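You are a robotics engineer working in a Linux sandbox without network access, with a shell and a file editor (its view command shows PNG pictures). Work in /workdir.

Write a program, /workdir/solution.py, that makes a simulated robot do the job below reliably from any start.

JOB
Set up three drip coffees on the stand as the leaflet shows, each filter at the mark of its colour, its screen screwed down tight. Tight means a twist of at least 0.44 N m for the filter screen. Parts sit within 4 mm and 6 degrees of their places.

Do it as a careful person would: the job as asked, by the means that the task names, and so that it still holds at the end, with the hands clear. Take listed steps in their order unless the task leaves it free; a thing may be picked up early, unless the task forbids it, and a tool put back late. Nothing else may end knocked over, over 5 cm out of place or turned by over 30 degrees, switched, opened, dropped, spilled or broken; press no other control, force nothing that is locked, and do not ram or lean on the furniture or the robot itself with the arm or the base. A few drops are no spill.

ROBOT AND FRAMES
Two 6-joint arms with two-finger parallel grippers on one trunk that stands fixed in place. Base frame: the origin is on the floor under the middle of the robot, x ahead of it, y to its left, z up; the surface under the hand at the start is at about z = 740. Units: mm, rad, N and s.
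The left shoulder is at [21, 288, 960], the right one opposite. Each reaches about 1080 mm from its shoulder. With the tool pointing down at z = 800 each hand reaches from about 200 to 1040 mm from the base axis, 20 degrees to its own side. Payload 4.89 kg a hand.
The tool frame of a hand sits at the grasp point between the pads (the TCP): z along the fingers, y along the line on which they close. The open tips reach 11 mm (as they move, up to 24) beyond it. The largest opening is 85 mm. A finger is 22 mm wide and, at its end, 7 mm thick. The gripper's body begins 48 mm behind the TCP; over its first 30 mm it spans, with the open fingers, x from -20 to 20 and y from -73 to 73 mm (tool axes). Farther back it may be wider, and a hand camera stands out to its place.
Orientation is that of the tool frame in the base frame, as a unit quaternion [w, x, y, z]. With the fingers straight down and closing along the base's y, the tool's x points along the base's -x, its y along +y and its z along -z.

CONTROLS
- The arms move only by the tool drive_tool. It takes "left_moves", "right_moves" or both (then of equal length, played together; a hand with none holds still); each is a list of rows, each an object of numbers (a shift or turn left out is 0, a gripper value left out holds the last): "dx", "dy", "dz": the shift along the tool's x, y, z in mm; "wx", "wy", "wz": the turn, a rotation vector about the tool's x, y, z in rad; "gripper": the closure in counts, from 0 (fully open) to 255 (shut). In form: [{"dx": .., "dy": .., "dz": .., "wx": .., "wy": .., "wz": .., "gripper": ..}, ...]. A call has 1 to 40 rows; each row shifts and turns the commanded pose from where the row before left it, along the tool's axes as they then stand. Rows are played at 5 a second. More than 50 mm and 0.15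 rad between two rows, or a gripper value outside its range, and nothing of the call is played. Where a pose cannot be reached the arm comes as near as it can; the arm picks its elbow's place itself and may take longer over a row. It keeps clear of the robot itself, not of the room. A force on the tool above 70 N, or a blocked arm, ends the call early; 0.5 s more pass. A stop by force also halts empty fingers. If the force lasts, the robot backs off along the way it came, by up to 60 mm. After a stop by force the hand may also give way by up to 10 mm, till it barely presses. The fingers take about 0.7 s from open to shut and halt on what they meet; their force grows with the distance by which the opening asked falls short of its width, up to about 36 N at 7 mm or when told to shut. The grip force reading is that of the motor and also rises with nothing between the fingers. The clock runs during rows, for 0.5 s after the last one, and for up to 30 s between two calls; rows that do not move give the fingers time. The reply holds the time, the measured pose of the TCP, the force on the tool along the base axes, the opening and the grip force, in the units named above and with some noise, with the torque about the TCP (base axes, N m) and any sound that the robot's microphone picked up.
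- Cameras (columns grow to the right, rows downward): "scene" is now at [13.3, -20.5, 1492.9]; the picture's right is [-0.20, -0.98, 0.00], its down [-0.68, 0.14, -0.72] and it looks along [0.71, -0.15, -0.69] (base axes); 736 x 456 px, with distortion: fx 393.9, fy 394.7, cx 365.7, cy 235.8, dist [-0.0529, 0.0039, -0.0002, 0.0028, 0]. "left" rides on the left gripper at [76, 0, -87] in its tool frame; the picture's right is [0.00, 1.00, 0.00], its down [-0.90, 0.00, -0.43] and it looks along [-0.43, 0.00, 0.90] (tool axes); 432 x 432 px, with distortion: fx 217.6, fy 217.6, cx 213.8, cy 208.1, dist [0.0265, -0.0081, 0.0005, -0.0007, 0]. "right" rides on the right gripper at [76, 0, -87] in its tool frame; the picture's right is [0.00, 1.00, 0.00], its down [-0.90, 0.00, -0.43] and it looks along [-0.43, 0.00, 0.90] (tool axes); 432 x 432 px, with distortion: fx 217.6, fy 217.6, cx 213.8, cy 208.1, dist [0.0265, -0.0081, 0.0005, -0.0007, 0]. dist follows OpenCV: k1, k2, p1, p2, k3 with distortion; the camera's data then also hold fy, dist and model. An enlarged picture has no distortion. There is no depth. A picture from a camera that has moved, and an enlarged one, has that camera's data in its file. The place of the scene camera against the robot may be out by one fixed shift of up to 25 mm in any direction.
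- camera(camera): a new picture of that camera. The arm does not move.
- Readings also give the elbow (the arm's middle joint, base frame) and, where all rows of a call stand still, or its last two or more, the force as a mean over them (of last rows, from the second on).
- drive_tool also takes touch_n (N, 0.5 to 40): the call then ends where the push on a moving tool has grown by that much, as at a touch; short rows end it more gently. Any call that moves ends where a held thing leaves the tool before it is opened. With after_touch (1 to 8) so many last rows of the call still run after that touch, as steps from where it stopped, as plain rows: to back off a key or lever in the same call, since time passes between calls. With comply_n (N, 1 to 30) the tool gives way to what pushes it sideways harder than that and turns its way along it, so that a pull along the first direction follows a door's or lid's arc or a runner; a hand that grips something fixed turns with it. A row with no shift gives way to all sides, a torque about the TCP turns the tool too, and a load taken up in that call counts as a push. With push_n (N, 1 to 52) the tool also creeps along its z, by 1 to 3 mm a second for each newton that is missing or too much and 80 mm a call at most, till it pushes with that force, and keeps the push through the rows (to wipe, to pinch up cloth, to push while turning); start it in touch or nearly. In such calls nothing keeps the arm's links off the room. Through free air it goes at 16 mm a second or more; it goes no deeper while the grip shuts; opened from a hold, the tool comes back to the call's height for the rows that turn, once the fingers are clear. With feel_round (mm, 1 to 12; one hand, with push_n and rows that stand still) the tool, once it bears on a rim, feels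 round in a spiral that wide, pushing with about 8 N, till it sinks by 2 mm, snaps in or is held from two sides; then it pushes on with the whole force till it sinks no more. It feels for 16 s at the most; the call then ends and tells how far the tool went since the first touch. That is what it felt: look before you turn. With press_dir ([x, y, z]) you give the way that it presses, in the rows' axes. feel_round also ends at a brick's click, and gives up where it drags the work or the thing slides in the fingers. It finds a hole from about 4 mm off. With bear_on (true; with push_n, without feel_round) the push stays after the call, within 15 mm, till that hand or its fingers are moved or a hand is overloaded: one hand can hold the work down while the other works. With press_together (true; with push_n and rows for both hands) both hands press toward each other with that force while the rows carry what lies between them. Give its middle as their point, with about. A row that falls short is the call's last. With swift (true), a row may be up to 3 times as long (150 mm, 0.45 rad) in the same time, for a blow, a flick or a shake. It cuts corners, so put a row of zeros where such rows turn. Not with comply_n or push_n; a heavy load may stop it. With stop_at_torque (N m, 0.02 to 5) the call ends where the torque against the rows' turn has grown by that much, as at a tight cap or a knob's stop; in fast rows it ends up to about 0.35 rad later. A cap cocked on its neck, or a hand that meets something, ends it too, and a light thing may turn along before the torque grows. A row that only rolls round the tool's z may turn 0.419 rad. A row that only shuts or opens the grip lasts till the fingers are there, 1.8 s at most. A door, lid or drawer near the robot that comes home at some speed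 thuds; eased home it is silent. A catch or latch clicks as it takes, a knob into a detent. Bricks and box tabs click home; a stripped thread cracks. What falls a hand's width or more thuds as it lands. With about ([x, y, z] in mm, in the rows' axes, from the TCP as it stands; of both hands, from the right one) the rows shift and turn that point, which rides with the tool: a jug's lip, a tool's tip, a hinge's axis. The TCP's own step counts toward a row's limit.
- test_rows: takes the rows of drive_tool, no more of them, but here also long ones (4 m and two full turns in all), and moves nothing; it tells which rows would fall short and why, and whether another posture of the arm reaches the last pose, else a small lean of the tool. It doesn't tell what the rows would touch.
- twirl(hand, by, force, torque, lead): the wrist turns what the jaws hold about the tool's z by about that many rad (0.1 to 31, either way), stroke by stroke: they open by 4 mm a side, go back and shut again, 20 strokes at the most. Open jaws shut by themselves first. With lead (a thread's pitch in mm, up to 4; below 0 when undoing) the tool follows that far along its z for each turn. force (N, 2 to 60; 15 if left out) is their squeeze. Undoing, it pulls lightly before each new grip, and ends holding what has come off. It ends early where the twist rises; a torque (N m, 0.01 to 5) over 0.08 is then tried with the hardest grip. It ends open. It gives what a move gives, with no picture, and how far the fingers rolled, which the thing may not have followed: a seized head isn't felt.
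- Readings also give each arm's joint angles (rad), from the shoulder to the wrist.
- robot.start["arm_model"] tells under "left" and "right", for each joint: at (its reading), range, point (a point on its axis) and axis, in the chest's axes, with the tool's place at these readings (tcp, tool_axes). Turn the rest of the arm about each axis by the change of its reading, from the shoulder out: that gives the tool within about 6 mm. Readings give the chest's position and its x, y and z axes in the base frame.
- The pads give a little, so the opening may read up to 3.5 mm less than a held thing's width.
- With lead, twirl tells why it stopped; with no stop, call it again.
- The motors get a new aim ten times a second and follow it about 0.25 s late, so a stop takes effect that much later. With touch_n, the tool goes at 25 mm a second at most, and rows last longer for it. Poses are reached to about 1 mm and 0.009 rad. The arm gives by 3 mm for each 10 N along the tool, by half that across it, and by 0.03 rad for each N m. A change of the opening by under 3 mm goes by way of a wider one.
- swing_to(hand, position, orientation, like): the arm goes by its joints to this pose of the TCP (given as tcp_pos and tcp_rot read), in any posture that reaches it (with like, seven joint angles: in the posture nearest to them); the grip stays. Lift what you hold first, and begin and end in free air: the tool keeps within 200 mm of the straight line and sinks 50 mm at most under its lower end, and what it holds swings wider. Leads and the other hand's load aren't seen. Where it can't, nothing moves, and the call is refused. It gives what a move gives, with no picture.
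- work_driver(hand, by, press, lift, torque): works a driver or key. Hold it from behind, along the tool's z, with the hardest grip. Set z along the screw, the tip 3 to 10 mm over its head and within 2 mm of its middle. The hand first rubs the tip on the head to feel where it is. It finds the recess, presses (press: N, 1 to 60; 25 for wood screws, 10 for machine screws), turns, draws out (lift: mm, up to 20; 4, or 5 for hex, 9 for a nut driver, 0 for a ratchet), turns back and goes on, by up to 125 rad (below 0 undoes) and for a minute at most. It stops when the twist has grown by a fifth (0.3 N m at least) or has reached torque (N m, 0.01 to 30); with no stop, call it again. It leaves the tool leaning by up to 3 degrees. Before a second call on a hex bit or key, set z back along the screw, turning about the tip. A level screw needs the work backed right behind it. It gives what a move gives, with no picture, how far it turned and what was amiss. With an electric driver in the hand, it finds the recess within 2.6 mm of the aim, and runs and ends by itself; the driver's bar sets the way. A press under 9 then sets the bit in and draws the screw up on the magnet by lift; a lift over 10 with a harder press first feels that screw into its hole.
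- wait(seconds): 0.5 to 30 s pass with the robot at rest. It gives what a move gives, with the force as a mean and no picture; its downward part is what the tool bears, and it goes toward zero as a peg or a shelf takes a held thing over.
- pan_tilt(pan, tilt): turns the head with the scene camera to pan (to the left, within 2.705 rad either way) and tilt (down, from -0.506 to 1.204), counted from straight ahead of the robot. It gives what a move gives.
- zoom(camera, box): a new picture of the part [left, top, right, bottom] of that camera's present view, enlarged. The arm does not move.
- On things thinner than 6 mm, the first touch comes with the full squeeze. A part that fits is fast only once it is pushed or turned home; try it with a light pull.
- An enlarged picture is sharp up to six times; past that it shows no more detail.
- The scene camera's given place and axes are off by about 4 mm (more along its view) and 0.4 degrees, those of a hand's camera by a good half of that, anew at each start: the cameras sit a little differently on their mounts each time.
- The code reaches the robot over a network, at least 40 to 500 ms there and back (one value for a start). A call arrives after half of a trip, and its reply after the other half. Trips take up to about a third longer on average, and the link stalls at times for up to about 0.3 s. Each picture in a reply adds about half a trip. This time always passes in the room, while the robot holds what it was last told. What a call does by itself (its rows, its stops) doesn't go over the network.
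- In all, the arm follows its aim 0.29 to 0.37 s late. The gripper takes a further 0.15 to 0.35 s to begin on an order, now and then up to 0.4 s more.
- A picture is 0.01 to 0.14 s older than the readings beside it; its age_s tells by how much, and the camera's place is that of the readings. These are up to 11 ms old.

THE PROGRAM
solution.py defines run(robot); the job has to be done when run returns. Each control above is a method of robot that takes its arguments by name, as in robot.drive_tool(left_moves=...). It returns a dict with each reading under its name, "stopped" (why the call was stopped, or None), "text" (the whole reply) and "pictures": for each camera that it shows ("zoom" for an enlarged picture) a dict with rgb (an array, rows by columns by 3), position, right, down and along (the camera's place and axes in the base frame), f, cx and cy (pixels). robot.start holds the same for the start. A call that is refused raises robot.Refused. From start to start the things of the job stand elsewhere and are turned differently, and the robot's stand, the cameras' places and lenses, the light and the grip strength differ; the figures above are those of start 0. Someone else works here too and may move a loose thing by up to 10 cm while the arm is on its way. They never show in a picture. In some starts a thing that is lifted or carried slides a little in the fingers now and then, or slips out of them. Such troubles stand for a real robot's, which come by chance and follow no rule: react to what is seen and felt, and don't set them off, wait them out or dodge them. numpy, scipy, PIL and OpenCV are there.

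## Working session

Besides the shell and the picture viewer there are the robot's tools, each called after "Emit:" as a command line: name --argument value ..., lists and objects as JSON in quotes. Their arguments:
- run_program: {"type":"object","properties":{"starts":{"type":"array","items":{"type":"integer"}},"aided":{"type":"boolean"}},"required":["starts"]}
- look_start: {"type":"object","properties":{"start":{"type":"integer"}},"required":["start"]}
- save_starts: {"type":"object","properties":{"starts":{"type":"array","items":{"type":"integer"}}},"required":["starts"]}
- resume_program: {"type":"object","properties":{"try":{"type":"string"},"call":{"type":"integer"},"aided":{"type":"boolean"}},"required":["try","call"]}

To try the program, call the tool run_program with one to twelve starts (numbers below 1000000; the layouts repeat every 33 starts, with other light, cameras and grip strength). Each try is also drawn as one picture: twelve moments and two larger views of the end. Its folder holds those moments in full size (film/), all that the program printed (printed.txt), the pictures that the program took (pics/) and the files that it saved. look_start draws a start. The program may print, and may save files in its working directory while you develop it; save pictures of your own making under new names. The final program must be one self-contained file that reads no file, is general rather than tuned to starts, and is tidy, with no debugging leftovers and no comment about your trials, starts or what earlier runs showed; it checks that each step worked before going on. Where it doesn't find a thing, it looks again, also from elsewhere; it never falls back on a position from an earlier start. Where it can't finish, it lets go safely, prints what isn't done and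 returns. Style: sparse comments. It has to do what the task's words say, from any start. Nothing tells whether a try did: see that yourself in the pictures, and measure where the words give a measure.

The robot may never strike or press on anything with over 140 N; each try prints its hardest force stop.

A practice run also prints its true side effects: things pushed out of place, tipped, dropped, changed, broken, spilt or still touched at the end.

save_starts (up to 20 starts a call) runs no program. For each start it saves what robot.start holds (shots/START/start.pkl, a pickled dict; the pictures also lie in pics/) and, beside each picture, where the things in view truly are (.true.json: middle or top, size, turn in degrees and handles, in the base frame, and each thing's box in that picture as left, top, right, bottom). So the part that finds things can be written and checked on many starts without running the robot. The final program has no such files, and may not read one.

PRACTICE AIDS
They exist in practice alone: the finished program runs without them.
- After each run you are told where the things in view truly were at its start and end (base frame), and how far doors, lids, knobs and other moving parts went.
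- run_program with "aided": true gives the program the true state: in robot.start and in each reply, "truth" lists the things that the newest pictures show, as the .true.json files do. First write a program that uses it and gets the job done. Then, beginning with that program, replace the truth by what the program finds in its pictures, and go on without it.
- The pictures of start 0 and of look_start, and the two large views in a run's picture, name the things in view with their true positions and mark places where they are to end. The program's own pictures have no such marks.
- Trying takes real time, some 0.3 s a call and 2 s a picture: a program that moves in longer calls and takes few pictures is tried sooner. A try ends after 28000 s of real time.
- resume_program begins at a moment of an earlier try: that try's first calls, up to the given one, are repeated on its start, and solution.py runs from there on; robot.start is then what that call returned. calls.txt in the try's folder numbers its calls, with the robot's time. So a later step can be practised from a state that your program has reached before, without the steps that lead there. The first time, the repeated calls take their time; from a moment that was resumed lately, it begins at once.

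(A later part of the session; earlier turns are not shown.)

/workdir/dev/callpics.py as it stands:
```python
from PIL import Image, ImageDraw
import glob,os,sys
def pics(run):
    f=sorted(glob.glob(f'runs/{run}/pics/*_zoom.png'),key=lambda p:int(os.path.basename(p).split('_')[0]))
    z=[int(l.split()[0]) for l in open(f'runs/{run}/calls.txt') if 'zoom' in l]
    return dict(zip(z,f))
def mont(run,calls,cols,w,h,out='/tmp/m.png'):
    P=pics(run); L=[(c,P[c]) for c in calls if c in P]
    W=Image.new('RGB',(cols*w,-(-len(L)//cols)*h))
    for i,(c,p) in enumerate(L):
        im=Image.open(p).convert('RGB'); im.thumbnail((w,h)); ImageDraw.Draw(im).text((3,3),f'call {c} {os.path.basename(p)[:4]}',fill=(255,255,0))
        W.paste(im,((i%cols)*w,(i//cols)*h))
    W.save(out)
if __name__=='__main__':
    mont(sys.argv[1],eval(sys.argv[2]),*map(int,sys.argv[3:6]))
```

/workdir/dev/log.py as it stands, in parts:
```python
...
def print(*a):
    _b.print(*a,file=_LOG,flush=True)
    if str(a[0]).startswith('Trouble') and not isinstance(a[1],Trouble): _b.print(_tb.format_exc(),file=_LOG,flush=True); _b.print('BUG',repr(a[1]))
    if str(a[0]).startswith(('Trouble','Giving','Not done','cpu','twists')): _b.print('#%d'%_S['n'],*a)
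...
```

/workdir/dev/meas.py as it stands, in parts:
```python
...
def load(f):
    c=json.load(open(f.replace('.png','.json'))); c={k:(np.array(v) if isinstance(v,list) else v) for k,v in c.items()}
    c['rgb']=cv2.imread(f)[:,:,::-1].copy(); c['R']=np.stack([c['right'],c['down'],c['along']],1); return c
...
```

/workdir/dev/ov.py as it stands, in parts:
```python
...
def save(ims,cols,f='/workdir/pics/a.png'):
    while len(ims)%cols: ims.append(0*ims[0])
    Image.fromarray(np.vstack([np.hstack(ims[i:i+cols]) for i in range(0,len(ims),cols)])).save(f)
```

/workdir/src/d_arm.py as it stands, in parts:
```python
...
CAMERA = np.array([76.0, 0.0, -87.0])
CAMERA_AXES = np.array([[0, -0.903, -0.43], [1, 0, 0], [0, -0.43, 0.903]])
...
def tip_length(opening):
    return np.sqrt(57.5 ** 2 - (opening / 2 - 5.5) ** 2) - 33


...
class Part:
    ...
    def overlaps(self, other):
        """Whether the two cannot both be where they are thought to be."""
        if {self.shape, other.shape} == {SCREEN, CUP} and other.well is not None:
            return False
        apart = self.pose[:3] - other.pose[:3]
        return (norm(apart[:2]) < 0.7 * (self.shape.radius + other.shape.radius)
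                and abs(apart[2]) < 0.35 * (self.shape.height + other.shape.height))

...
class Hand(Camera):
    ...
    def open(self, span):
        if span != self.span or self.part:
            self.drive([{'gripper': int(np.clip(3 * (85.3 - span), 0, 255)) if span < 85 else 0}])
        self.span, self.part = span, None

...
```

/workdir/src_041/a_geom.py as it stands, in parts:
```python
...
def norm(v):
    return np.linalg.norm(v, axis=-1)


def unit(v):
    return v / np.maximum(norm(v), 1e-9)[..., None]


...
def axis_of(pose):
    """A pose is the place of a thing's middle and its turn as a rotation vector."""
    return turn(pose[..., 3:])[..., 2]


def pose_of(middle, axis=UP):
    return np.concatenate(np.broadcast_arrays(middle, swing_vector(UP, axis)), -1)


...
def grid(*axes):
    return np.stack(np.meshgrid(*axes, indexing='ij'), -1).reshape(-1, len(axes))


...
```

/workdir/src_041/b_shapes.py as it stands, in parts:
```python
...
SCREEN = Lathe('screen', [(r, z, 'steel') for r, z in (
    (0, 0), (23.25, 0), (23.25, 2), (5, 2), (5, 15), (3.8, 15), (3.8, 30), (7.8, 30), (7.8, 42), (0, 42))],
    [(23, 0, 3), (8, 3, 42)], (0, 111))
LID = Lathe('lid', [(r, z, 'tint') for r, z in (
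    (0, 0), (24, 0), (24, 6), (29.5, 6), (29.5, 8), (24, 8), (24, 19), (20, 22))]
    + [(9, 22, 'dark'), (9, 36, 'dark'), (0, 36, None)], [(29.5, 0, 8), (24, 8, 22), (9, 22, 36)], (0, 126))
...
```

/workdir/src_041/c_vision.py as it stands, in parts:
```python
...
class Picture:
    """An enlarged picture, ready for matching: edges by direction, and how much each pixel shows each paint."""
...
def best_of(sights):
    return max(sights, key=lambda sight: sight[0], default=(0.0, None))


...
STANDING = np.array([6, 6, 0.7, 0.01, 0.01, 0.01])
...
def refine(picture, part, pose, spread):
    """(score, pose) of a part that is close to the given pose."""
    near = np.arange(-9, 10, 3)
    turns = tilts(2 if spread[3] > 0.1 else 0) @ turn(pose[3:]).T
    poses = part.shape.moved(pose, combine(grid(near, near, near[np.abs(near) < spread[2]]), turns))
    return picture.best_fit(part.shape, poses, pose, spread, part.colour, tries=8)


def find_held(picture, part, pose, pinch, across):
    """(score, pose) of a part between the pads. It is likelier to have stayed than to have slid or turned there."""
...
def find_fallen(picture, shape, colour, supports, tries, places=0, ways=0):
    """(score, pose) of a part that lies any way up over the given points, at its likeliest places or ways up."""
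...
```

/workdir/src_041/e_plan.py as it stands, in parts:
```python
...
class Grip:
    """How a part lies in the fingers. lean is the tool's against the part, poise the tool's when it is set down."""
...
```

Emit:
run_program --starts '[124,125,126,127,128,129,130,131,132,133,147,148]'

```text
start 124: the program ran to its end; ended at 1228 s after 796 calls; force stops 0; side effects: none; picture: runs/041_start124/film.png
truly, at the start (base frame, mm): coffee stand middle [825.0, -120.0, 752.0], turned -90.0 degrees; milk glass middle [1089.0, 251.0, 776.0], turned -80.0 degrees; red drip saucer middle [837.0, 277.0, 757.0], turned -18.0 degrees; red filter cup middle [918.0, -341.0, 773.0], turned -166.0 degrees; red filter lid middle [997.0, -616.0, 758.0], turned -34.0 degrees; milk glass middle [938.0, 204.0, 784.0], turned -61.0 degrees; gold drip saucer middle [698.0, -46.0, 749.0], turned -78.0 degrees; gold filter cup middle [641.0, -444.0, 765.0], turned -95.0 degrees; gold filter lid middle [740.0, -661.0, 758.0], turned 48.0 degrees; milk glass middle [707.0, -180.0, 776.0], turned -177.0 degrees; blue drip saucer middle [719.0, 306.0, 757.0], turned -60.0 degrees; blue filter cup middle [1013.0, -454.0, 765.0], turned -85.0 degrees; blue filter lid middle [902.0, -439.0, 766.0], turned -80.0 degrees; filter screen middle [795.0, -353.0, 769.0], turned 85.0 degrees; filter screen middle [815.0, -435.0, 769.0], turned -90.0 degrees; filter screen middle [647.0, -536.0, 761.0], turned -74.0 degrees
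truly, at the end (base frame, mm): coffee stand middle [825.0, -120.0, 752.0], turned -90.0 degrees; milk glass middle [834.0, -120.0, 788.0], turned -96.0 degrees; red drip saucer middle [832.0, -25.0, 827.0], turned -34.0 degrees; red filter cup middle [831.0, -26.0, 852.0], turned -152.0 degrees; red filter lid middle [832.0, -26.0, 889.0], turned 12.0 degrees; milk glass middle [834.0, -213.0, 788.0], turned -96.0 degrees; gold drip saucer middle [833.0, -120.0, 827.0], turned -92.0 degrees; gold filter cup middle [833.0, -120.0, 852.0], turned -64.0 degrees; gold filter lid middle [833.0, -120.0, 889.0], turned 94.0 degrees; milk glass middle [833.0, -25.0, 788.0], turned -164.0 degrees; blue drip saucer middle [833.0, -212.0, 827.0], turned -81.0 degrees; blue filter cup middle [833.0, -213.0, 852.0], turned -75.0 degrees; blue filter lid middle [832.0, -212.0, 889.0], turned -64.0 degrees; filter screen middle [833.0, -120.0, 866.0], turned 103.0 degrees; filter screen middle [833.0, -213.0, 866.0], turned -73.0 degrees
Trouble: the screen does not go home
Well 1 is set up, its screen tightened with 0.64 N m.
Well 2 is set up, its screen tightened with 0.61 N m.
Well 3 is set up, its screen tightened with 0.62 N m.

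start 125: the program ran to its end; ended at 2000 s after 982 calls; force stops 0; side effects: none; picture: runs/041_start125/film.png
truly, at the start (base frame, mm): coffee stand middle [873.0, -49.0, 752.0], turned 156.0 degrees; milk glass middle [974.0, 379.0, 784.0], turned -160.0 degrees; red drip saucer middle [1068.0, 260.0, 749.0], turned 36.0 degrees; red filter cup middle [1093.0, -531.0, 765.0], turned -109.0 degrees; red filter lid middle [722.0, -204.0, 761.0], turned 93.0 degrees; milk glass middle [756.0, 472.0, 776.0], turned 156.0 degrees; gold drip saucer middle [800.0, 130.0, 757.0], turned 114.0 degrees; gold filter cup middle [865.0, -369.0, 773.0], turned -27.0 degrees; gold filter lid middle [1080.0, -351.0, 758.0], turned -108.0 degrees; milk glass middle [698.0, 184.0, 776.0], turned -5.0 degrees; blue drip saucer middle [836.0, 297.0, 757.0], turned 153.0 degrees; blue filter cup middle [703.0, -382.0, 765.0], turned -68.0 degrees; blue filter lid middle [784.0, -474.0, 766.0], turned 166.0 degrees; filter screen middle [865.0, -280.0, 769.0], turned -90.0 degrees; filter screen middle [928.0, -467.0, 769.0], turned -102.0 degrees; filter screen middle [865.0, -490.0, 769.0], turned -90.0 degrees
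truly, at the end (base frame, mm): coffee stand middle [787.0, -98.0, 752.0], turned -171.0 degrees; milk glass middle [789.0, -105.0, 788.0], turned 168.0 degrees; red drip saucer middle [882.0, -90.0, 827.0], turned 6.0 degrees; red filter cup middle [882.0, -91.0, 852.0], turned -63.0 degrees; red filter lid middle [881.0, -91.0, 889.0], turned 93.0 degrees; milk glass middle [882.0, -90.0, 788.0], turned 126.0 degrees; gold drip saucer middle [789.0, -104.0, 827.0], turned 97.0 degrees; gold filter cup middle [788.0, -105.0, 852.0], turned -16.0 degrees; gold filter lid middle [788.0, -106.0, 889.0], turned -77.0 degrees; milk glass middle [697.0, -120.0, 788.0], turned -17.0 degrees; blue drip saucer middle [696.0, -121.0, 827.0], turned 123.0 degrees; blue filter cup middle [696.0, -121.0, 852.0], turned -39.0 degrees; blue filter lid middle [697.0, -120.0, 889.0], turned -162.0 degrees; filter screen middle [788.0, -105.0, 866.0], turned -75.0 degrees
Trouble: the fingers missed the glass
Trouble: stopped in row 13 (right hand): the held thing left the tool; the commanded pose is now the measured one
Trouble: the blue lid slipped out
Trouble: a lid is missing
Trouble: a lid is missing
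Trouble: the blue lid is not where it was
Trouble: a lid is missing
Trouble: a lid is missing
Giving up.
Well 1 is set up, its screen tightened with 0.61 N m.
Well 2 is set up, its screen tightened with 0.61 N m.
Not done at well 3: lid

start 126: the program ran to its end; ended at 1134 s after 754 calls; force stops 0; side effects: none; picture: runs/041_start126/film.png
truly, at the start (base frame, mm): coffee stand middle [825.0, -120.0, 752.0], turned -90.0 degrees; milk glass middle [988.0, 197.0, 776.0], turned 25.0 degrees; red drip saucer middle [638.0, 211.0, 749.0], turned -157.0 degrees; red filter cup middle [938.0, -541.0, 773.0], turned -89.0 degrees; red filter lid middle [703.0, -308.0, 766.0], turned -107.0 degrees; milk glass middle [763.0, 418.0, 776.0], turned 13.0 degrees; gold drip saucer middle [686.0, 5.0, 752.0], turned -100.0 degrees; gold filter cup middle [996.0, -411.0, 765.0], turned -40.0 degrees; gold filter lid middle [709.0, -388.0, 766.0], turned -1.0 degrees; milk glass middle [897.0, 190.0, 784.0], turned -168.0 degrees; blue drip saucer middle [801.0, 178.0, 757.0], turned -177.0 degrees; blue filter cup middle [908.0, -639.0, 765.0], turned -124.0 degrees; blue filter lid middle [690.0, -124.0, 758.0], turned 44.0 degrees; filter screen middle [878.0, -301.0, 769.0], turned -74.0 degrees; filter screen middle [817.0, -386.0, 769.0], turned 125.0 degrees; filter screen middle [668.0, -577.0, 765.0], turned -111.0 degrees
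truly, at the end (base frame, mm): coffee stand middle [825.0, -120.0, 752.0], turned -90.0 degrees; milk glass middle [834.0, -25.0, 788.0], turned 14.0 degrees; red drip saucer middle [833.0, -25.0, 827.0], turned -173.0 degrees; red filter cup middle [833.0, -26.0, 852.0], turned -60.0 degrees; red filter lid middle [832.0, -25.0, 889.0], turned -91.0 degrees; milk glass middle [834.0, -214.0, 788.0], turned -31.0 degrees; gold drip saucer middle [833.0, -120.0, 827.0], turned -117.0 degrees; gold filter cup middle [833.0, -120.0, 852.0], turned -11.0 degrees; gold filter lid middle [833.0, -121.0, 889.0], turned 14.0 degrees; milk glass middle [833.0, -119.0, 788.0], turned 175.0 degrees; blue drip saucer middle [833.0, -214.0, 827.0], turned 168.0 degrees; blue filter cup middle [833.0, -214.0, 852.0], turned -92.0 degrees; blue filter lid middle [834.0, -213.0, 889.0], turned 40.0 degrees; filter screen middle [833.0, -214.0, 866.0], turned -73.0 degrees
Well 1 is set up, its screen tightened with 0.64 N m.
Well 2 is set up, its screen tightened with 0.61 N m.
Well 3 is set up, its screen tightened with 0.60 N m.

start 127: the program ran to its end; ended at 1289 s after 756 calls; force stops 0; side effects: none; picture: runs/041_start127/film.png
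truly, at the start (base frame, mm): coffee stand middle [825.0, -170.0, 752.0], turned -90.0 degrees; milk glass middle [925.0, 268.0, 784.0], turned -52.0 degrees; red drip saucer middle [881.0, 136.0, 757.0], turned 113.0 degrees; red filter cup middle [781.0, -583.0, 773.0], turned -166.0 degrees; red filter lid middle [646.0, -328.0, 758.0], turned -15.0 degrees; milk glass middle [666.0, -25.0, 776.0], turned 132.0 degrees; gold drip saucer middle [736.0, 113.0, 757.0], turned -58.0 degrees; gold filter cup middle [649.0, -453.0, 765.0], turned 127.0 degrees; gold filter lid middle [641.0, -627.0, 758.0], turned -95.0 degrees; milk glass middle [710.0, -199.0, 776.0], turned -103.0 degrees; blue drip saucer middle [746.0, 226.0, 757.0], turned 5.0 degrees; blue filter cup middle [1086.0, -481.0, 765.0], turned -103.0 degrees; blue filter lid middle [930.0, -566.0, 766.0], turned 11.0 degrees; filter screen middle [826.0, -361.0, 769.0], turned 111.0 degrees; filter screen middle [834.0, -467.0, 769.0], turned 179.0 degrees; filter screen middle [780.0, -700.0, 761.0], turned 35.0 degrees
truly, at the end (base frame, mm): coffee stand middle [815.0, -170.0, 752.0], turned -90.0 degrees; milk glass middle [824.0, -263.0, 788.0], turned -114.0 degrees; red drip saucer middle [821.0, -75.0, 827.0], turned 96.0 degrees; red filter cup middle [821.0, -75.0, 852.0], turned -122.0 degrees; red filter lid middle [821.0, -75.0, 889.0], turned -1.0 degrees; milk glass middle [823.0, -168.0, 788.0], turned 115.0 degrees; gold drip saucer middle [822.0, -169.0, 827.0], turned -73.0 degrees; gold filter cup middle [822.0, -169.0, 852.0], turned 158.0 degrees; gold filter lid middle [822.0, -170.0, 889.0], turned -53.0 degrees; milk glass middle [822.0, -74.0, 788.0], turned -106.0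 degrees; blue drip saucer middle [823.0, -264.0, 827.0], turned -16.0 degrees; blue filter cup middle [822.0, -264.0, 852.0], turned -88.0 degrees; blue filter lid middle [823.0, -263.0, 889.0], turned 28.0 degrees; filter screen middle [822.0, -264.0, 866.0], turned 125.0 degrees
Well 1 is set up, its screen tightened with 0.63 N m.
Well 2 is set up, its screen tightened with 0.61 N m.
Well 3 is set up, its screen tightened with 0.61 N m.

start 128: the program ran to its end; ended at 1416 s after 830 calls; force stops 0; side effects: none; picture: runs/041_start128/film.png
truly, at the start (base frame, mm): coffee stand middle [875.0, -70.0, 752.0], turned -90.0 degrees; milk glass middle [963.0, 324.0, 784.0], turned -31.0 degrees; red drip saucer middle [815.0, 245.0, 757.0], turned -90.0 degrees; red filter cup middle [780.0, -599.0, 765.0], turned -151.0 degrees; red filter lid middle [744.0, -159.0, 758.0], turned -142.0 degrees; milk glass middle [820.0, 139.0, 784.0], turned 11.0 degrees; gold drip saucer middle [723.0, 137.0, 754.0], turned 179.0 degrees; gold filter cup middle [666.0, -279.0, 765.0], turned -28.0 degrees; gold filter lid middle [949.0, -600.0, 758.0], turned 132.0 degrees; milk glass middle [701.0, 255.0, 776.0], turned 22.0 degrees; blue drip saucer middle [1076.0, 395.0, 749.0], turned 145.0 degrees; blue filter cup middle [967.0, -371.0, 773.0], turned 33.0 degrees; blue filter lid middle [735.0, 18.0, 758.0], turned -63.0 degrees; filter screen middle [928.0, -274.0, 769.0], turned -84.0 degrees; filter screen middle [731.0, -376.0, 767.0], turned 39.0 degrees; filter screen middle [874.0, -459.0, 769.0], turned 113.0 degrees
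truly, at the end (base frame, mm): coffee stand middle [845.0, -71.0, 752.0], turned -90.0 degrees; milk glass middle [854.0, -164.0, 788.0], turned -65.0 degrees; red drip saucer middle [852.0, 24.0, 827.0], turned -108.0 degrees; red filter cup middle [853.0, 23.0, 852.0], turned -108.0 degrees; red filter lid middle [854.0, 24.0, 889.0], turned -138.0 degrees; milk glass middle [853.0, 24.0, 788.0], turned 10.0 degrees; gold drip saucer middle [853.0, -70.0, 827.0], turned 132.0 degrees; gold filter cup middle [853.0, -71.0, 852.0], turned -17.0 degrees; gold filter lid middle [853.0, -70.0, 889.0], turned 162.0 degrees; milk glass middle [854.0, -70.0, 788.0], turned 7.0 degrees; blue drip saucer middle [853.0, -164.0, 827.0], turned 127.0 degrees; blue filter cup middle [852.0, -164.0, 852.0], turned 45.0 degrees; blue filter lid middle [852.0, -164.0, 889.0], turned -78.0 degrees; filter screen middle [852.0, -164.0, 866.0], turned -74.0 degrees
Trouble: the fingers missed the red lid
Well 1 is set up, its screen tightened with 0.58 N m.
Well 2 is set up, its screen tightened with 0.63 N m.
Well 3 is set up, its screen tightened with 0.60 N m.

start 129: the program ran to its end; ended at 1277 s after 802 calls; force stops 0; side effects: none; picture: runs/041_start129/film.png
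truly, at the start (base frame, mm): coffee stand middle [825.0, -70.0, 752.0], turned -90.0 degrees; milk glass middle [889.0, 318.0, 784.0], turned -44.0 degrees; red drip saucer middle [744.0, 236.0, 757.0], turned -60.0 degrees; red filter cup middle [852.0, -480.0, 773.0], turned 165.0 degrees; red filter lid middle [685.0, -100.0, 758.0], turned -65.0 degrees; milk glass middle [1102.0, 195.0, 776.0], turned 172.0 degrees; gold drip saucer middle [665.0, 106.0, 751.0], turned -116.0 degrees; gold filter cup middle [901.0, -280.0, 773.0], turned -90.0 degrees; gold filter lid middle [636.0, -522.0, 758.0], turned -50.0 degrees; milk glass middle [682.0, -4.0, 776.0], turned -46.0 degrees; blue drip saucer middle [738.0, 434.0, 752.0], turned 1.0 degrees; blue filter cup middle [1010.0, -366.0, 765.0], turned -137.0 degrees; blue filter lid middle [760.0, -403.0, 766.0], turned -57.0 degrees; filter screen middle [819.0, -314.0, 769.0], turned -179.0 degrees; filter screen middle [846.0, -395.0, 769.0], turned -131.0 degrees; filter screen middle [754.0, -506.0, 769.0], turned -4.0 degrees
truly, at the end (base frame, mm): coffee stand middle [825.0, -70.0, 752.0], turned -90.0 degrees; milk glass middle [833.0, -163.0, 788.0], turned -89.0 degrees; red drip saucer middle [833.0, 24.0, 827.0], turned -82.0 degrees; red filter cup middle [832.0, 24.0, 852.0], turned -172.0 degrees; red filter lid middle [832.0, 24.0, 889.0], turned -51.0 degrees; milk glass middle [833.0, -69.0, 788.0], turned 140.0 degrees; gold drip saucer middle [833.0, -70.0, 827.0], turned -176.0 degrees; gold filter cup middle [833.0, -70.0, 852.0], turned -76.0 degrees; gold filter lid middle [835.0, -70.0, 889.0], turned -6.0 degrees; milk glass middle [833.0, 26.0, 788.0], turned -51.0 degrees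; blue drip saucer middle [832.0, -164.0, 827.0], turned -45.0 degrees; blue filter cup middle [833.0, -164.0, 852.0], turned -120.0 degrees; blue filter lid middle [833.0, -163.0, 889.0], turned -40.0 degrees; filter screen middle [833.0, -164.0, 866.0], turned -163.0 degrees
Well 1 is set up, its screen tightened with 0.63 N m.
Well 2 is set up, its screen tightened with 0.58 N m.
Well 3 is set up, its screen tightened with 0.56 N m.

start 130: the program ran to its end; ended at 1261 s after 796 calls; force stops 0; side effects: none; picture: runs/041_start130/film.png
truly, at the start (base frame, mm): coffee stand middle [825.0, -70.0, 752.0], turned -90.0 degrees; milk glass middle [1012.0, 255.0, 776.0], turned -137.0 degrees; red drip saucer middle [765.0, 245.0, 757.0], turned -90.0 degrees; red filter cup middle [759.0, -597.0, 765.0], turned 117.0 degrees; red filter lid middle [906.0, -406.0, 766.0], turned -86.0 degrees; milk glass middle [859.0, 477.0, 776.0], turned 14.0 degrees; gold drip saucer middle [751.0, 362.0, 757.0], turned 17.0 degrees; gold filter cup middle [685.0, -116.0, 765.0], turned 129.0 degrees; gold filter lid middle [647.0, -334.0, 758.0], turned 61.0 degrees; milk glass middle [836.0, 137.0, 784.0], turned -15.0 degrees; blue drip saucer middle [687.0, -10.0, 749.0], turned -93.0 degrees; blue filter cup middle [881.0, -578.0, 765.0], turned 112.0 degrees; blue filter lid middle [736.0, -498.0, 766.0], turned -97.0 degrees; filter screen middle [811.0, -253.0, 769.0], turned 19.0 degrees; filter screen middle [821.0, -352.0, 769.0], turned -1.0 degrees; filter screen middle [898.0, -496.0, 769.0], turned -40.0 degrees
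truly, at the end (base frame, mm): coffee stand middle [825.0, -70.0, 752.0], turned -90.0 degrees; milk glass middle [834.0, 26.0, 788.0], turned -152.0 degrees; red drip saucer middle [833.0, 25.0, 827.0], turned -104.0 degrees; red filter cup middle [832.0, 24.0, 852.0], turned 163.0 degrees; red filter lid middle [832.0, 24.0, 889.0], turned -55.0 degrees; milk glass middle [834.0, -163.0, 788.0], turned -33.0 degrees; gold drip saucer middle [833.0, -69.0, 827.0], turned 17.0 degrees; gold filter cup middle [832.0, -70.0, 852.0], turned 126.0 degrees; gold filter lid middle [832.0, -70.0, 889.0], turned 76.0 degrees; milk glass middle [834.0, -68.0, 788.0], turned -30.0 degrees; blue drip saucer middle [833.0, -163.0, 827.0], turned -110.0 degrees; blue filter cup middle [833.0, -164.0, 852.0], turned 140.0 degrees; blue filter lid middle [832.0, -164.0, 889.0], turned -69.0 degrees; filter screen middle [833.0, -164.0, 866.0], turned 17.0 degrees; filter screen middle [832.0, 24.0, 866.0], turned 37.0 degrees; filter screen middle [832.0, -70.0, 866.0], turned 0.0 degrees
Well 1 is set up, its screen tightened with 0.58 N m.
Well 2 is set up, its screen tightened with 0.61 N m.
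Well 3 is set up, its screen tightened with 0.62 N m.

start 131: the program ran to its end; ended at 1319 s after 802 calls; force stops 0; side effects: none; picture: runs/041_start131/film.png
truly, at the start (base frame, mm): coffee stand middle [805.0, -100.0, 752.0], turned -7.0 degrees; milk glass middle [1002.0, 379.0, 776.0], turned -79.0 degrees; red drip saucer middle [1100.0, 254.0, 749.0], turned 135.0 degrees; red filter cup middle [965.0, -565.0, 769.0], turned -120.0 degrees; red filter lid middle [848.0, -631.0, 758.0], turned -114.0 degrees; milk glass middle [1060.0, 138.0, 776.0], turned 25.0 degrees; gold drip saucer middle [709.0, 119.0, 757.0], turned -18.0 degrees; gold filter cup middle [949.0, -395.0, 771.0], turned 61.0 degrees; gold filter lid middle [715.0, -527.0, 766.0], turned -170.0 degrees; milk glass middle [874.0, 57.0, 784.0], turned -93.0 degrees; blue drip saucer middle [697.0, 263.0, 757.0], turned 94.0 degrees; blue filter cup middle [692.0, -336.0, 773.0], turned -18.0 degrees; blue filter lid middle [790.0, -314.0, 766.0], turned 104.0 degrees; filter screen middle [866.0, -219.0, 761.0], turned 43.0 degrees; filter screen middle [787.0, -437.0, 769.0], turned -98.0 degrees; filter screen middle [866.0, -538.0, 769.0], turned -107.0 degrees
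truly, at the end (base frame, mm): coffee stand middle [785.0, -101.0, 752.0], turned 11.0 degrees; milk glass middle [876.0, -75.0, 788.0], turned -110.0 degrees; red drip saucer middle [691.0, -111.0, 827.0], turned 104.0 degrees; red filter cup middle [690.0, -111.0, 852.0], turned -75.0 degrees; red filter lid middle [690.0, -111.0, 889.0], turned -69.0 degrees; milk glass middle [692.0, -110.0, 788.0], turned -7.0 degrees; gold drip saucer middle [783.0, -93.0, 827.0], turned -66.0 degrees; gold filter cup middle [782.0, -93.0, 852.0], turned 86.0 degrees; gold filter lid middle [783.0, -92.0, 889.0], turned -141.0 degrees; milk glass middle [784.0, -92.0, 788.0], turned -110.0 degrees; blue drip saucer middle [876.0, -75.0, 827.0], turned 79.0 degrees; blue filter cup middle [875.0, -76.0, 852.0], turned -4.0 degrees; blue filter lid middle [875.0, -75.0, 889.0], turned 119.0 degrees; filter screen middle [690.0, -111.0, 866.0], turned 58.0 degrees
Trouble: the seat of the red saucer is not where it was
Well 1 is set up, its screen tightened with 0.62 N m.
Well 2 is set up, its screen tightened with 0.63 N m.
Well 3 is set up, its screen tightened with 0.63 N m.

start 132: the program ran to its end; ended at 1203 s after 757 calls; force stops 0; side effects: none; picture: runs/041_start132/film.png
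truly, at the start (base frame, mm): coffee stand middle [817.0, -193.0, 752.0], turned 0.0 degrees; milk glass middle [957.0, 295.0, 781.0], turned 177.0 degrees; red drip saucer middle [673.0, 214.0, 756.0], turned -101.0 degrees; red filter cup middle [997.0, -469.0, 765.0], turned -100.0 degrees; red filter lid middle [633.0, -302.0, 758.0], turned 63.0 degrees; milk glass middle [920.0, 199.0, 784.0], turned -130.0 degrees; gold drip saucer middle [693.0, -26.0, 749.0], turned 126.0 degrees; gold filter cup middle [1090.0, -517.0, 765.0], turned -63.0 degrees; gold filter lid middle [852.0, -412.0, 766.0], turned 165.0 degrees; milk glass middle [908.0, 98.0, 784.0], turned 109.0 degrees; blue drip saucer middle [775.0, 103.0, 757.0], turned -171.0 degrees; blue filter cup middle [949.0, -348.0, 772.0], turned -90.0 degrees; blue filter lid middle [906.0, -66.0, 758.0], turned 36.0 degrees; filter screen middle [754.0, -365.0, 769.0], turned -166.0 degrees; filter screen middle [818.0, -501.0, 769.0], turned -89.0 degrees; filter screen middle [834.0, -660.0, 761.0], turned -152.0 degrees
truly, at the end (base frame, mm): coffee stand middle [798.0, -182.0, 752.0], turned 8.0 degrees; milk glass middle [889.0, -160.0, 788.0], turned 131.0 degrees; red drip saucer middle [704.0, -188.0, 827.0], turned -132.0 degrees; red filter cup middle [704.0, -189.0, 852.0], turned -86.0 degrees; red filter lid middle [703.0, -188.0, 889.0], turned 79.0 degrees; milk glass middle [797.0, -173.0, 788.0], turned -147.0 degrees; gold drip saucer middle [797.0, -174.0, 827.0], turned 111.0 degrees; gold filter cup middle [797.0, -175.0, 852.0], turned -33.0 degrees; gold filter lid middle [796.0, -176.0, 889.0], turned 179.0 degrees; milk glass middle [704.0, -187.0, 788.0], turned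 78.0 degrees; blue drip saucer middle [889.0, -161.0, 827.0], turned 171.0 degrees; blue filter cup middle [889.0, -162.0, 852.0], turned -75.0 degrees; blue filter lid middle [890.0, -162.0, 889.0], turned 34.0 degrees; filter screen middle [889.0, -162.0, 866.0], turned -153.0 degrees
Well 1 is set up, its screen tightened with 0.63 N m.
Well 2 is set up, its screen tightened with 0.67 N m.
Well 3 is set up, its screen tightened with 0.60 N m.

start 133: the program ran to its end; ended at 1275 s after 731 calls; force stops 0; side effects: none; picture: runs/041_start133/film.png
truly, at the start (base frame, mm): coffee stand middle [827.0, -67.0, 752.0], turned 39.0 degrees; milk glass middle [962.0, 333.0, 784.0], turned -32.0 degrees; red drip saucer middle [815.0, 245.0, 757.0], turned -90.0 degrees; red filter cup middle [1003.0, -499.0, 770.0], turned 86.0 degrees; red filter lid middle [741.0, -440.0, 766.0], turned 33.0 degrees; milk glass middle [1032.0, 456.0, 776.0], turned -135.0 degrees; gold drip saucer middle [899.0, 135.0, 757.0], turned 129.0 degrees; gold filter cup middle [1074.0, -369.0, 765.0], turned -112.0 degrees; gold filter lid middle [830.0, -594.0, 758.0], turned -24.0 degrees; milk glass middle [693.0, 183.0, 776.0], turned 102.0 degrees; blue drip saucer middle [755.0, 434.0, 752.0], turned -90.0 degrees; blue filter cup middle [961.0, -344.0, 773.0], turned -94.0 degrees; blue filter lid middle [718.0, -300.0, 763.0], turned 0.0 degrees; filter screen middle [832.0, -321.0, 769.0], turned -174.0 degrees; filter screen middle [858.0, -383.0, 769.0], turned -89.0 degrees; filter screen middle [846.0, -444.0, 769.0], turned 95.0 degrees
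truly, at the end (base frame, mm): coffee stand middle [787.0, -68.0, 752.0], turned 57.0 degrees; milk glass middle [730.0, -142.0, 788.0], turned -63.0 degrees; red drip saucer middle [730.0, -142.0, 827.0], turned -121.0 degrees; red filter cup middle [729.0, -143.0, 852.0], turned 114.0 degrees; red filter lid middle [730.0, -142.0, 889.0], turned 63.0 degrees; milk glass middle [781.0, -63.0, 788.0], turned -154.0 degrees; gold drip saucer middle [780.0, -62.0, 827.0], turned 99.0 degrees; gold filter cup middle [779.0, -63.0, 852.0], turned -81.0 degrees; gold filter lid middle [780.0, -63.0, 889.0], turned 15.0 degrees; milk glass middle [832.0, 16.0, 788.0], turned 89.0 degrees; blue drip saucer middle [832.0, 16.0, 827.0], turned -121.0 degrees; blue filter cup middle [831.0, 16.0, 852.0], turned -79.0 degrees; blue filter lid middle [831.0, 15.0, 889.0], turned 15.0 degrees; filter screen middle [779.0, -63.0, 866.0], turned -158.0 degrees; filter screen middle [729.0, -143.0, 866.0], turned -70.0 degrees
Well 1 is set up, its screen tightened with 0.65 N m.
Well 2 is set up, its screen tightened with 0.61 N m.
Well 3 is set up, its screen tightened with 0.64 N m.

start 147: the program ran to its end; ended at 1196 s after 717 calls; force stops 0; side effects: none; picture: runs/041_start147/film.png
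truly, at the start (base frame, mm): coffee stand middle [825.0, -70.0, 752.0], turned -90.0 degrees; milk glass middle [668.0, 191.0, 780.0], turned 101.0 degrees; red drip saucer middle [676.0, 314.0, 754.0], turned -109.0 degrees; red filter cup middle [813.0, -583.0, 765.0], turned -89.0 degrees; red filter lid middle [678.0, -383.0, 763.0], turned 0.0 degrees; milk glass middle [779.0, 191.0, 784.0], turned 81.0 degrees; gold drip saucer middle [698.0, 20.0, 749.0], turned 84.0 degrees; gold filter cup middle [795.0, -493.0, 773.0], turned 3.0 degrees; gold filter lid middle [686.0, -151.0, 758.0], turned 144.0 degrees; milk glass middle [1002.0, 344.0, 776.0], turned 71.0 degrees; blue drip saucer middle [758.0, 451.0, 749.0], turned -127.0 degrees; blue filter cup middle [1123.0, -450.0, 765.0], turned -8.0 degrees; blue filter lid middle [899.0, -388.0, 766.0], turned 95.0 degrees; filter screen middle [815.0, -280.0, 769.0], turned -90.0 degrees; filter screen middle [804.0, -411.0, 769.0], turned -16.0 degrees; filter screen middle [695.0, -481.0, 769.0], turned -103.0 degrees
truly, at the end (base frame, mm): coffee stand middle [825.0, -70.0, 752.0], turned -90.0 degrees; milk glass middle [834.0, 24.0, 788.0], turned 86.0 degrees; red drip saucer middle [833.0, 24.0, 827.0], turned -139.0 degrees; red filter cup middle [833.0, 25.0, 852.0], turned -44.0 degrees; red filter lid middle [834.0, 25.0, 889.0], turned 30.0 degrees; milk glass middle [834.0, -69.0, 788.0], turned 65.0 degrees; gold drip saucer middle [832.0, -69.0, 827.0], turned 70.0 degrees; gold filter cup middle [833.0, -69.0, 852.0], turned 34.0 degrees; gold filter lid middle [834.0, -69.0, 889.0], turned 142.0 degrees; milk glass middle [834.0, -163.0, 788.0], turned 40.0 degrees; blue drip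 saucer middle [833.0, -163.0, 827.0], turned 170.0 degrees; blue filter cup middle [833.0, -164.0, 852.0], turned 20.0 degrees; blue filter lid middle [834.0, -164.0, 889.0], turned 108.0 degrees; filter screen middle [833.0, -164.0, 866.0], turned -77.0 degrees
Well 1 is set up, its screen tightened with 0.60 N m.
Well 2 is set up, its screen tightened with 0.60 N m.
Well 3 is set up, its screen tightened with 0.61 N m.

start 148: the program ran to its end; ended at 1370 s after 759 calls; force stops 0; side effects: none; picture: runs/041_start148/film.png
truly, at the start (base frame, mm): coffee stand middle [883.0, -71.0, 752.0], turned -91.0 degrees; milk glass middle [935.0, 155.0, 784.0], turned 91.0 degrees; red drip saucer middle [778.0, 238.0, 757.0], turned -91.0 degrees; red filter cup middle [789.0, -282.0, 773.0], turned 169.0 degrees; red filter lid middle [872.0, -500.0, 766.0], turned -84.0 degrees; milk glass middle [946.0, 284.0, 784.0], turned 120.0 degrees; gold drip saucer middle [729.0, 59.0, 752.0], turned 93.0 degrees; gold filter cup middle [954.0, -270.0, 773.0], turned -96.0 degrees; gold filter lid middle [796.0, -386.0, 766.0], turned -6.0 degrees; milk glass middle [1048.0, 282.0, 776.0], turned 82.0 degrees; blue drip saucer middle [820.0, 374.0, 757.0], turned 164.0 degrees; blue filter cup middle [976.0, -474.0, 773.0], turned -27.0 degrees; blue filter lid middle [703.0, -117.0, 758.0], turned -51.0 degrees; filter screen middle [870.0, -301.0, 769.0], turned 178.0 degrees; filter screen middle [888.0, -369.0, 769.0], turned 172.0 degrees; filter screen middle [703.0, -409.0, 761.0], turned 107.0 degrees
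truly, at the end (base frame, mm): coffee stand middle [853.0, -72.0, 752.0], turned -82.0 degrees; milk glass middle [873.0, -164.0, 788.0], turned 74.0 degrees; red drip saucer middle [849.0, 22.0, 827.0], turned -111.0 degrees; red filter cup middle [849.0, 22.0, 852.0], turned -177.0 degrees; red filter lid middle [849.0, 22.0, 889.0], turned -54.0 degrees; milk glass middle [861.0, -71.0, 788.0], turned 104.0 degrees; gold drip saucer middle [861.0, -72.0, 827.0], turned 2.0 degrees; gold filter cup middle [860.0, -71.0, 852.0], turned -79.0 degrees; gold filter lid middle [860.0, -69.0, 889.0], turned 27.0 degrees; milk glass middle [849.0, 22.0, 788.0], turned 50.0 degrees; blue drip saucer middle [873.0, -164.0, 827.0], turned 132.0 degrees; blue filter cup middle [873.0, -164.0, 852.0], turned -13.0 degrees; blue filter lid middle [873.0, -163.0, 889.0], turned -65.0 degrees; filter screen middle [860.0, -71.0, 866.0], turned -165.0 degrees
Well 1 is set up, its screen tightened with 0.63 N m.
Well 2 is set up, its screen tightened with 0.66 N m.
Well 3 is set up, its screen tightened with 0.62 N m.
```

```bash
cd /workdir && for s in 124 125 128 131; do echo -n "$s: "; grep pan_tilt runs/041_start$s/calls.txt | cut -d' ' -f1 | tr '\n' ' '; echo; done; python - <<'E'
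import sys; sys.path.insert(0,'dev')
from callpics import *
W=Image.new('RGB',(6*250,3*250))
def pt(s): return [int(l.split()[0]) for l in open(f'runs/041_start{s}/calls.txt') if 'pan_tilt' in l]
rows=[]
P=pics('041_start125'); c=pt(125)[3]; rows.append([(125,k,P[k]) for k in [k for k in P if k<c][-3:]+[c+3,c+5,c+6]])
P=pics('041_start124'); c=pt(124)[1]; rows.append([(124,k,P[k]) for k in [k for k in P if k<c][-13:-7]])
P=pics('041_start131'); c=pt(131)[1]; rows.append([(131,k,P[k]) for k in [k for k in P if k<c][-7:-4]])
P=pics('041_start125'); c=pt(125)[2]; rows[-1]+=[(125,k,P[k]) for k in [k for k in P if k<c][-1:]+[c+3,c+5]]
for r,row in enumerate(rows):
    for i,(s,k,p) in enumerate(row):
        im=Image.open(p).convert('RGB'); w,h=im.size; im=im.crop(((w-h)//2,0,(w+h)//2,h)).resize((250,250)); ImageDraw.Draw(im).text((3,3),f'{s} call {k}',fill=(255,255,0)); W.paste(im,(250*i,250*r))
W.save('/tmp/m.png')
E
sed -n '/    def open_wells/,/    def solids/p' src/d_arm.py | head -60
```

```text
124: 3 478 
125: 3 128 726 782 830 877 896 938 
128: 3 724 
131: 3 233 
    def open_wells(self, part):
        """The wells on which this part comes next."""
        return [well for well in range(3)
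                if len(self.stack(well)) == STEPS.index(part.shape) and part.colour in ('tint', self.marks[well])]

    def seat(self, shape, well):
        """The pose that a part is to have on its stack."""
        under = [self.wells()[well]] + [part.pose for part in self.stack(well)[:min(3, STEPS.index(shape))]]
        return pose_of(np.r_[under[-1][:2], SEATS[shape] + shape.height / 2])

    def move_stand(self, stand):
        for part in self.parts:
            if part.well is not None:
                part.pose[:3] = stand[:3] + spin(stand[5] - self.stand[5]) @ (part.pose[:3] - self.stand[:3])
        self.stand = stand

    @contextmanager
    def minding(self, balls):
        """Meanwhile the other arm is in the way too."""
        self.other_arm = balls[balls[:, 3] > 5]
        yield
        self.other_arm = balls[:0]

    def off_stand(self, points):
        return outside(points, self.stand, (270, 110))

    def area(self, spacing, centre, radius):
        """Points of the table round a centre, but for those under the leaflet."""
        points = self.table[:2] + grid(np.arange(15, 640, spacing), np.arange(-585, 586, spacing))
        return points[(norm(points - centre) < radius) & (self.off_leaflet(points) > 15)]

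    def supports(self, spacing, centre, radius):
        """Points on which a fallen part may lie: on the table, on the stand, and on or in a stack."""
        area = self.area(spacing, centre, radius)
        points = [np.c_[area, TABLE + np.where(self.off_stand(area) > 0, 5, 20)]]
        for well, place in enumerate(self.wells()):
            for top in self.stack(well)[:4][-2:]:
                heights = top.pose[2] + top.shape.height * np.array([[-0.15], [0.15], [0.5]])
                points.append(combine(area[norm(area - place[:2]) < 30], heights))
        return np.concatenate(points)

    def off_leaflet(self, points):
        return outside(points, self.leaflet + np.r_[spin(self.leaflet[5]) @ (300, 0, 0), 0, 0, 0], (600, 420))

    def solids(self, skip, flat_things):
```

View /tmp/m.png

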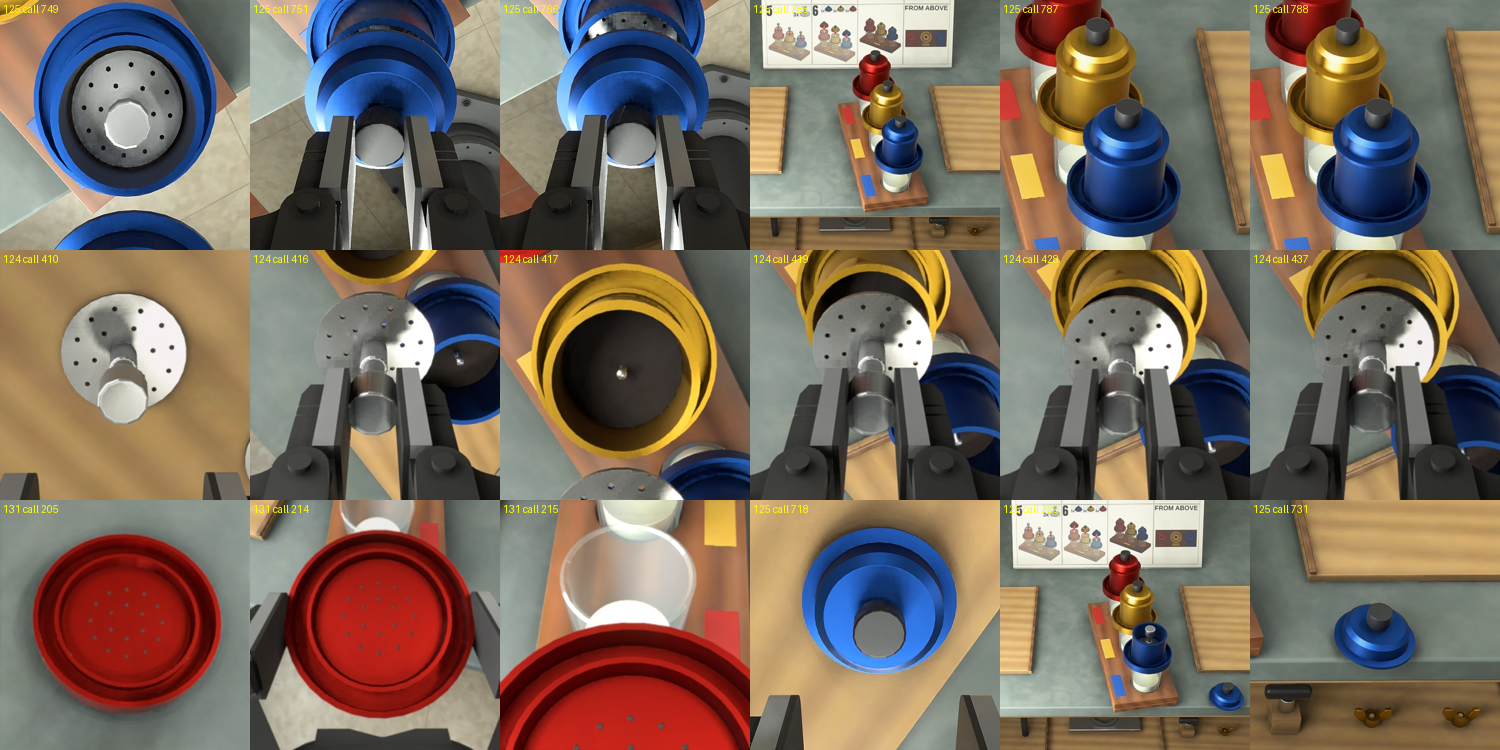

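```bash
cd /workdir && export OMP_NUM_THREADS=1 OPENBLAS_NUM_THREADS=1; cat > dev/t124.py <<'E'
import sys; sys.path[:0]=['/workdir/dev']
from mock import *
from callpics import pics
from PIL import Image
def shot(run,c):
    p=pics(run)[c]; d=json.load(open(p[:-4]+'.json')); d['rgb']=np.array(Image.open(p).convert('RGB')); return d
def hand_pose(pic):
    eye,axes=pic.given; R=axes@CAMERA_AXES.T; return eye-R@CAMERA,R
if __name__=='__main__':
  a=Part(LID,'blue',pose_of(np.array([697,-120,889.]))); b=Part(SCREEN,'tint',pose_of(np.array([697,-120,866.])),2); print('lid overlaps screen',a.overlaps(b))
  for run,c,col,xy in [('041_start125',787,'blue',(697,-120)),('041_start125',785,'blue',(697,-120)),('041_start125',729,'blue',(697,-120)),('037_start100',695,'blue',(843,4)),('037_start100',695,'red',(723,-139)),('037_start100',695,'gold',(781,-68)),('037_start100',697,'red',(723,-139)),('041_start125',749,'blue',(697,-120)),('037_start102',665,'red',(833,24))]:
    pic=Picture(shot(run,c)); near=np.arange(-36,37,4)
    sup=np.concatenate([grid(xy[0]+near,xy[1]+near,[z]) for z in (845,860,872,877,887)])
    s,p=best_of(find_fallen(pic,LID,col,sup,3,ways=24)); print(run,c,col,'%.2f'%s,np.round(p[:3]),'tilt %.0f'%np.degrees(norm(p[3:])), 'standing %.2f'%refine(pic,Part(LID,col,p),pose_of(np.r_[xy,889.]),STANDING)[0])
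  print([c for c in pics('041_start124') if 405<c<478])
  g=Grip(SCREEN,0,False)
  for mode in (0,1):
    held=(np.array(g.middle),g.axis)
    for c in [c for c in pics('041_start124') if c==416 or 418<c<462]:
        pic=Picture(shot('041_start124',c)); P,R=hand_pose(pic)
        m=(1,0,1) if mode else 1
        e=pose_of(P+R@(held[0]*m),R@unit(held[1]*m)); s,p=find_held(pic,Part(SCREEN,'tint',e),e,P+(tip_length(16)-7)*R[:,2],R[:,1])
        h=((p[:3]-P)@R,axis_of(p)@R)
        if s>.35: held=h
        print(mode,c,'%.2f'%s,np.round(h[0],1),np.round(np.degrees(h[1][:2]),1),'foot',np.round(h[0]-21*h[1],1),'tcp',np.round(P,1),'z',np.round(np.degrees(R[:2,2]),1))
E
python dev/t124.py
```

```text
lid overlaps screen True
041_start125 787 blue 0.74 [ 697. -110.  898.] tilt 1 standing 0.67
041_start125 785 blue 0.63 [ 708. -111.  889.] tilt 1 standing 0.55
041_start125 729 blue 0.45 [ 679. -116.  865.] tilt 125 standing 0.17
037_start100 695 blue 0.32 [828. -17. 865.] tilt 132 standing 0.05
037_start100 695 red 0.37 [ 706. -160.  869.] tilt 113 standing 0.07
037_start100 695 gold 0.40 [760. -79. 877.] tilt 5 standing 0.08
037_start100 697 red 0.42 [ 698. -151.  877.] tilt 2 standing 0.07
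041_start125 749 blue 0.58 [ 702. -124.  907.] tilt 8 standing 0.34
037_start102 665 red 0.56 [834.  23. 911.] tilt 8 standing 0.45
[409, 410, 416, 417, 419, 428, 437, 446, 455, 461, 468, 469, 471, 476]
0 416 0.80 [ 0.5 -0.8 31. ] [ 0.3 -0.7] foot [ 0.3 -0.5 52. ] tcp [ 812.3 -153.2  970.2] z [ 0.  -0.1]
0 419 0.82 [ 0.4 -0.8 31. ] [-0.2 -0.5] foot [ 0.5 -0.6 52. ] tcp [ 832.7 -119.3  948.8] z [ 0.  -0.1]
0 428 0.82 [-0.2 -0.7 30.9] [ 2.3 -0.8] foot [-1.  -0.4 51.8] tcp [ 832.5 -117.5  944.7] z [-0.5 -0.1]
0 437 0.80 [ 0.3 -0.6 30.4] [ 2.1 -0.1] foot [-0.5 -0.5 51.3] tcp [ 831.7 -120.2  943.8] z [0.7 2.9]
0 446 0.80 [ 0.5 -0.6 30. ] [2.8 0.3] foot [-0.5 -0.7 51. ] tcp [ 831.8 -119.6  943. ] z [1.4 2.4]
0 455 0.80 [-0.  -0.8 30.9] [ 2.6 -0.1] foot [-1.  -0.8 51.9] tcp [ 830.2 -118.5  944.1] z [1.9 2.4]
0 461 0.80 [ 0.2 -1.  30.6] [ 2.7 -0.4] foot [-0.8 -0.8 51.6] tcp [ 832.  -121.2  944.4] z [1.3 2.4]
1 416 0.80 [ 0.5 -0.8 31. ] [ 0.3 -0.7] foot [ 0.3 -0.5 52. ] tcp [ 812.3 -153.2  970.2] z [ 0.  -0.1]
1 419 0.82 [ 0.6 -0.8 30.8] [-0.2 -0.6] foot [ 0.6 -0.6 51.8] tcp [ 832.7 -119.3  948.8] z [ 0.  -0.1]
1 428 0.82 [-0.2 -0.7 30.9] [ 2.3 -0.8] foot [-1.  -0.4 51.8] tcp [ 832.5 -117.5  944.7] z [-0.5 -0.1]
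1 437 0.81 [ 0.4 -0.6 30.3] [ 2.7 -0.1] foot [-0.5 -0.5 51.3] tcp [ 831.7 -120.2  943.8] z [0.7 2.9]
1 446 0.80 [ 0.5 -0.6 30.2] [2.8 0.2] foot [-0.6 -0.7 51.2] tcp [ 831.8 -119.6  943. ] z [1.4 2.4]
1 455 0.80 [-0.2 -0.9 31. ] [ 2.  -0.1] foot [-1.  -0.8 52. ] tcp [ 830.2 -118.5  944.1] z [1.9 2.4]
1 461 0.80 [ 0.1 -1.  30.7] [ 2.7 -0.4] foot [-0.9 -0.8 51.7] tcp [ 832.  -121.2  944.4] z [1.3 2.4]
```

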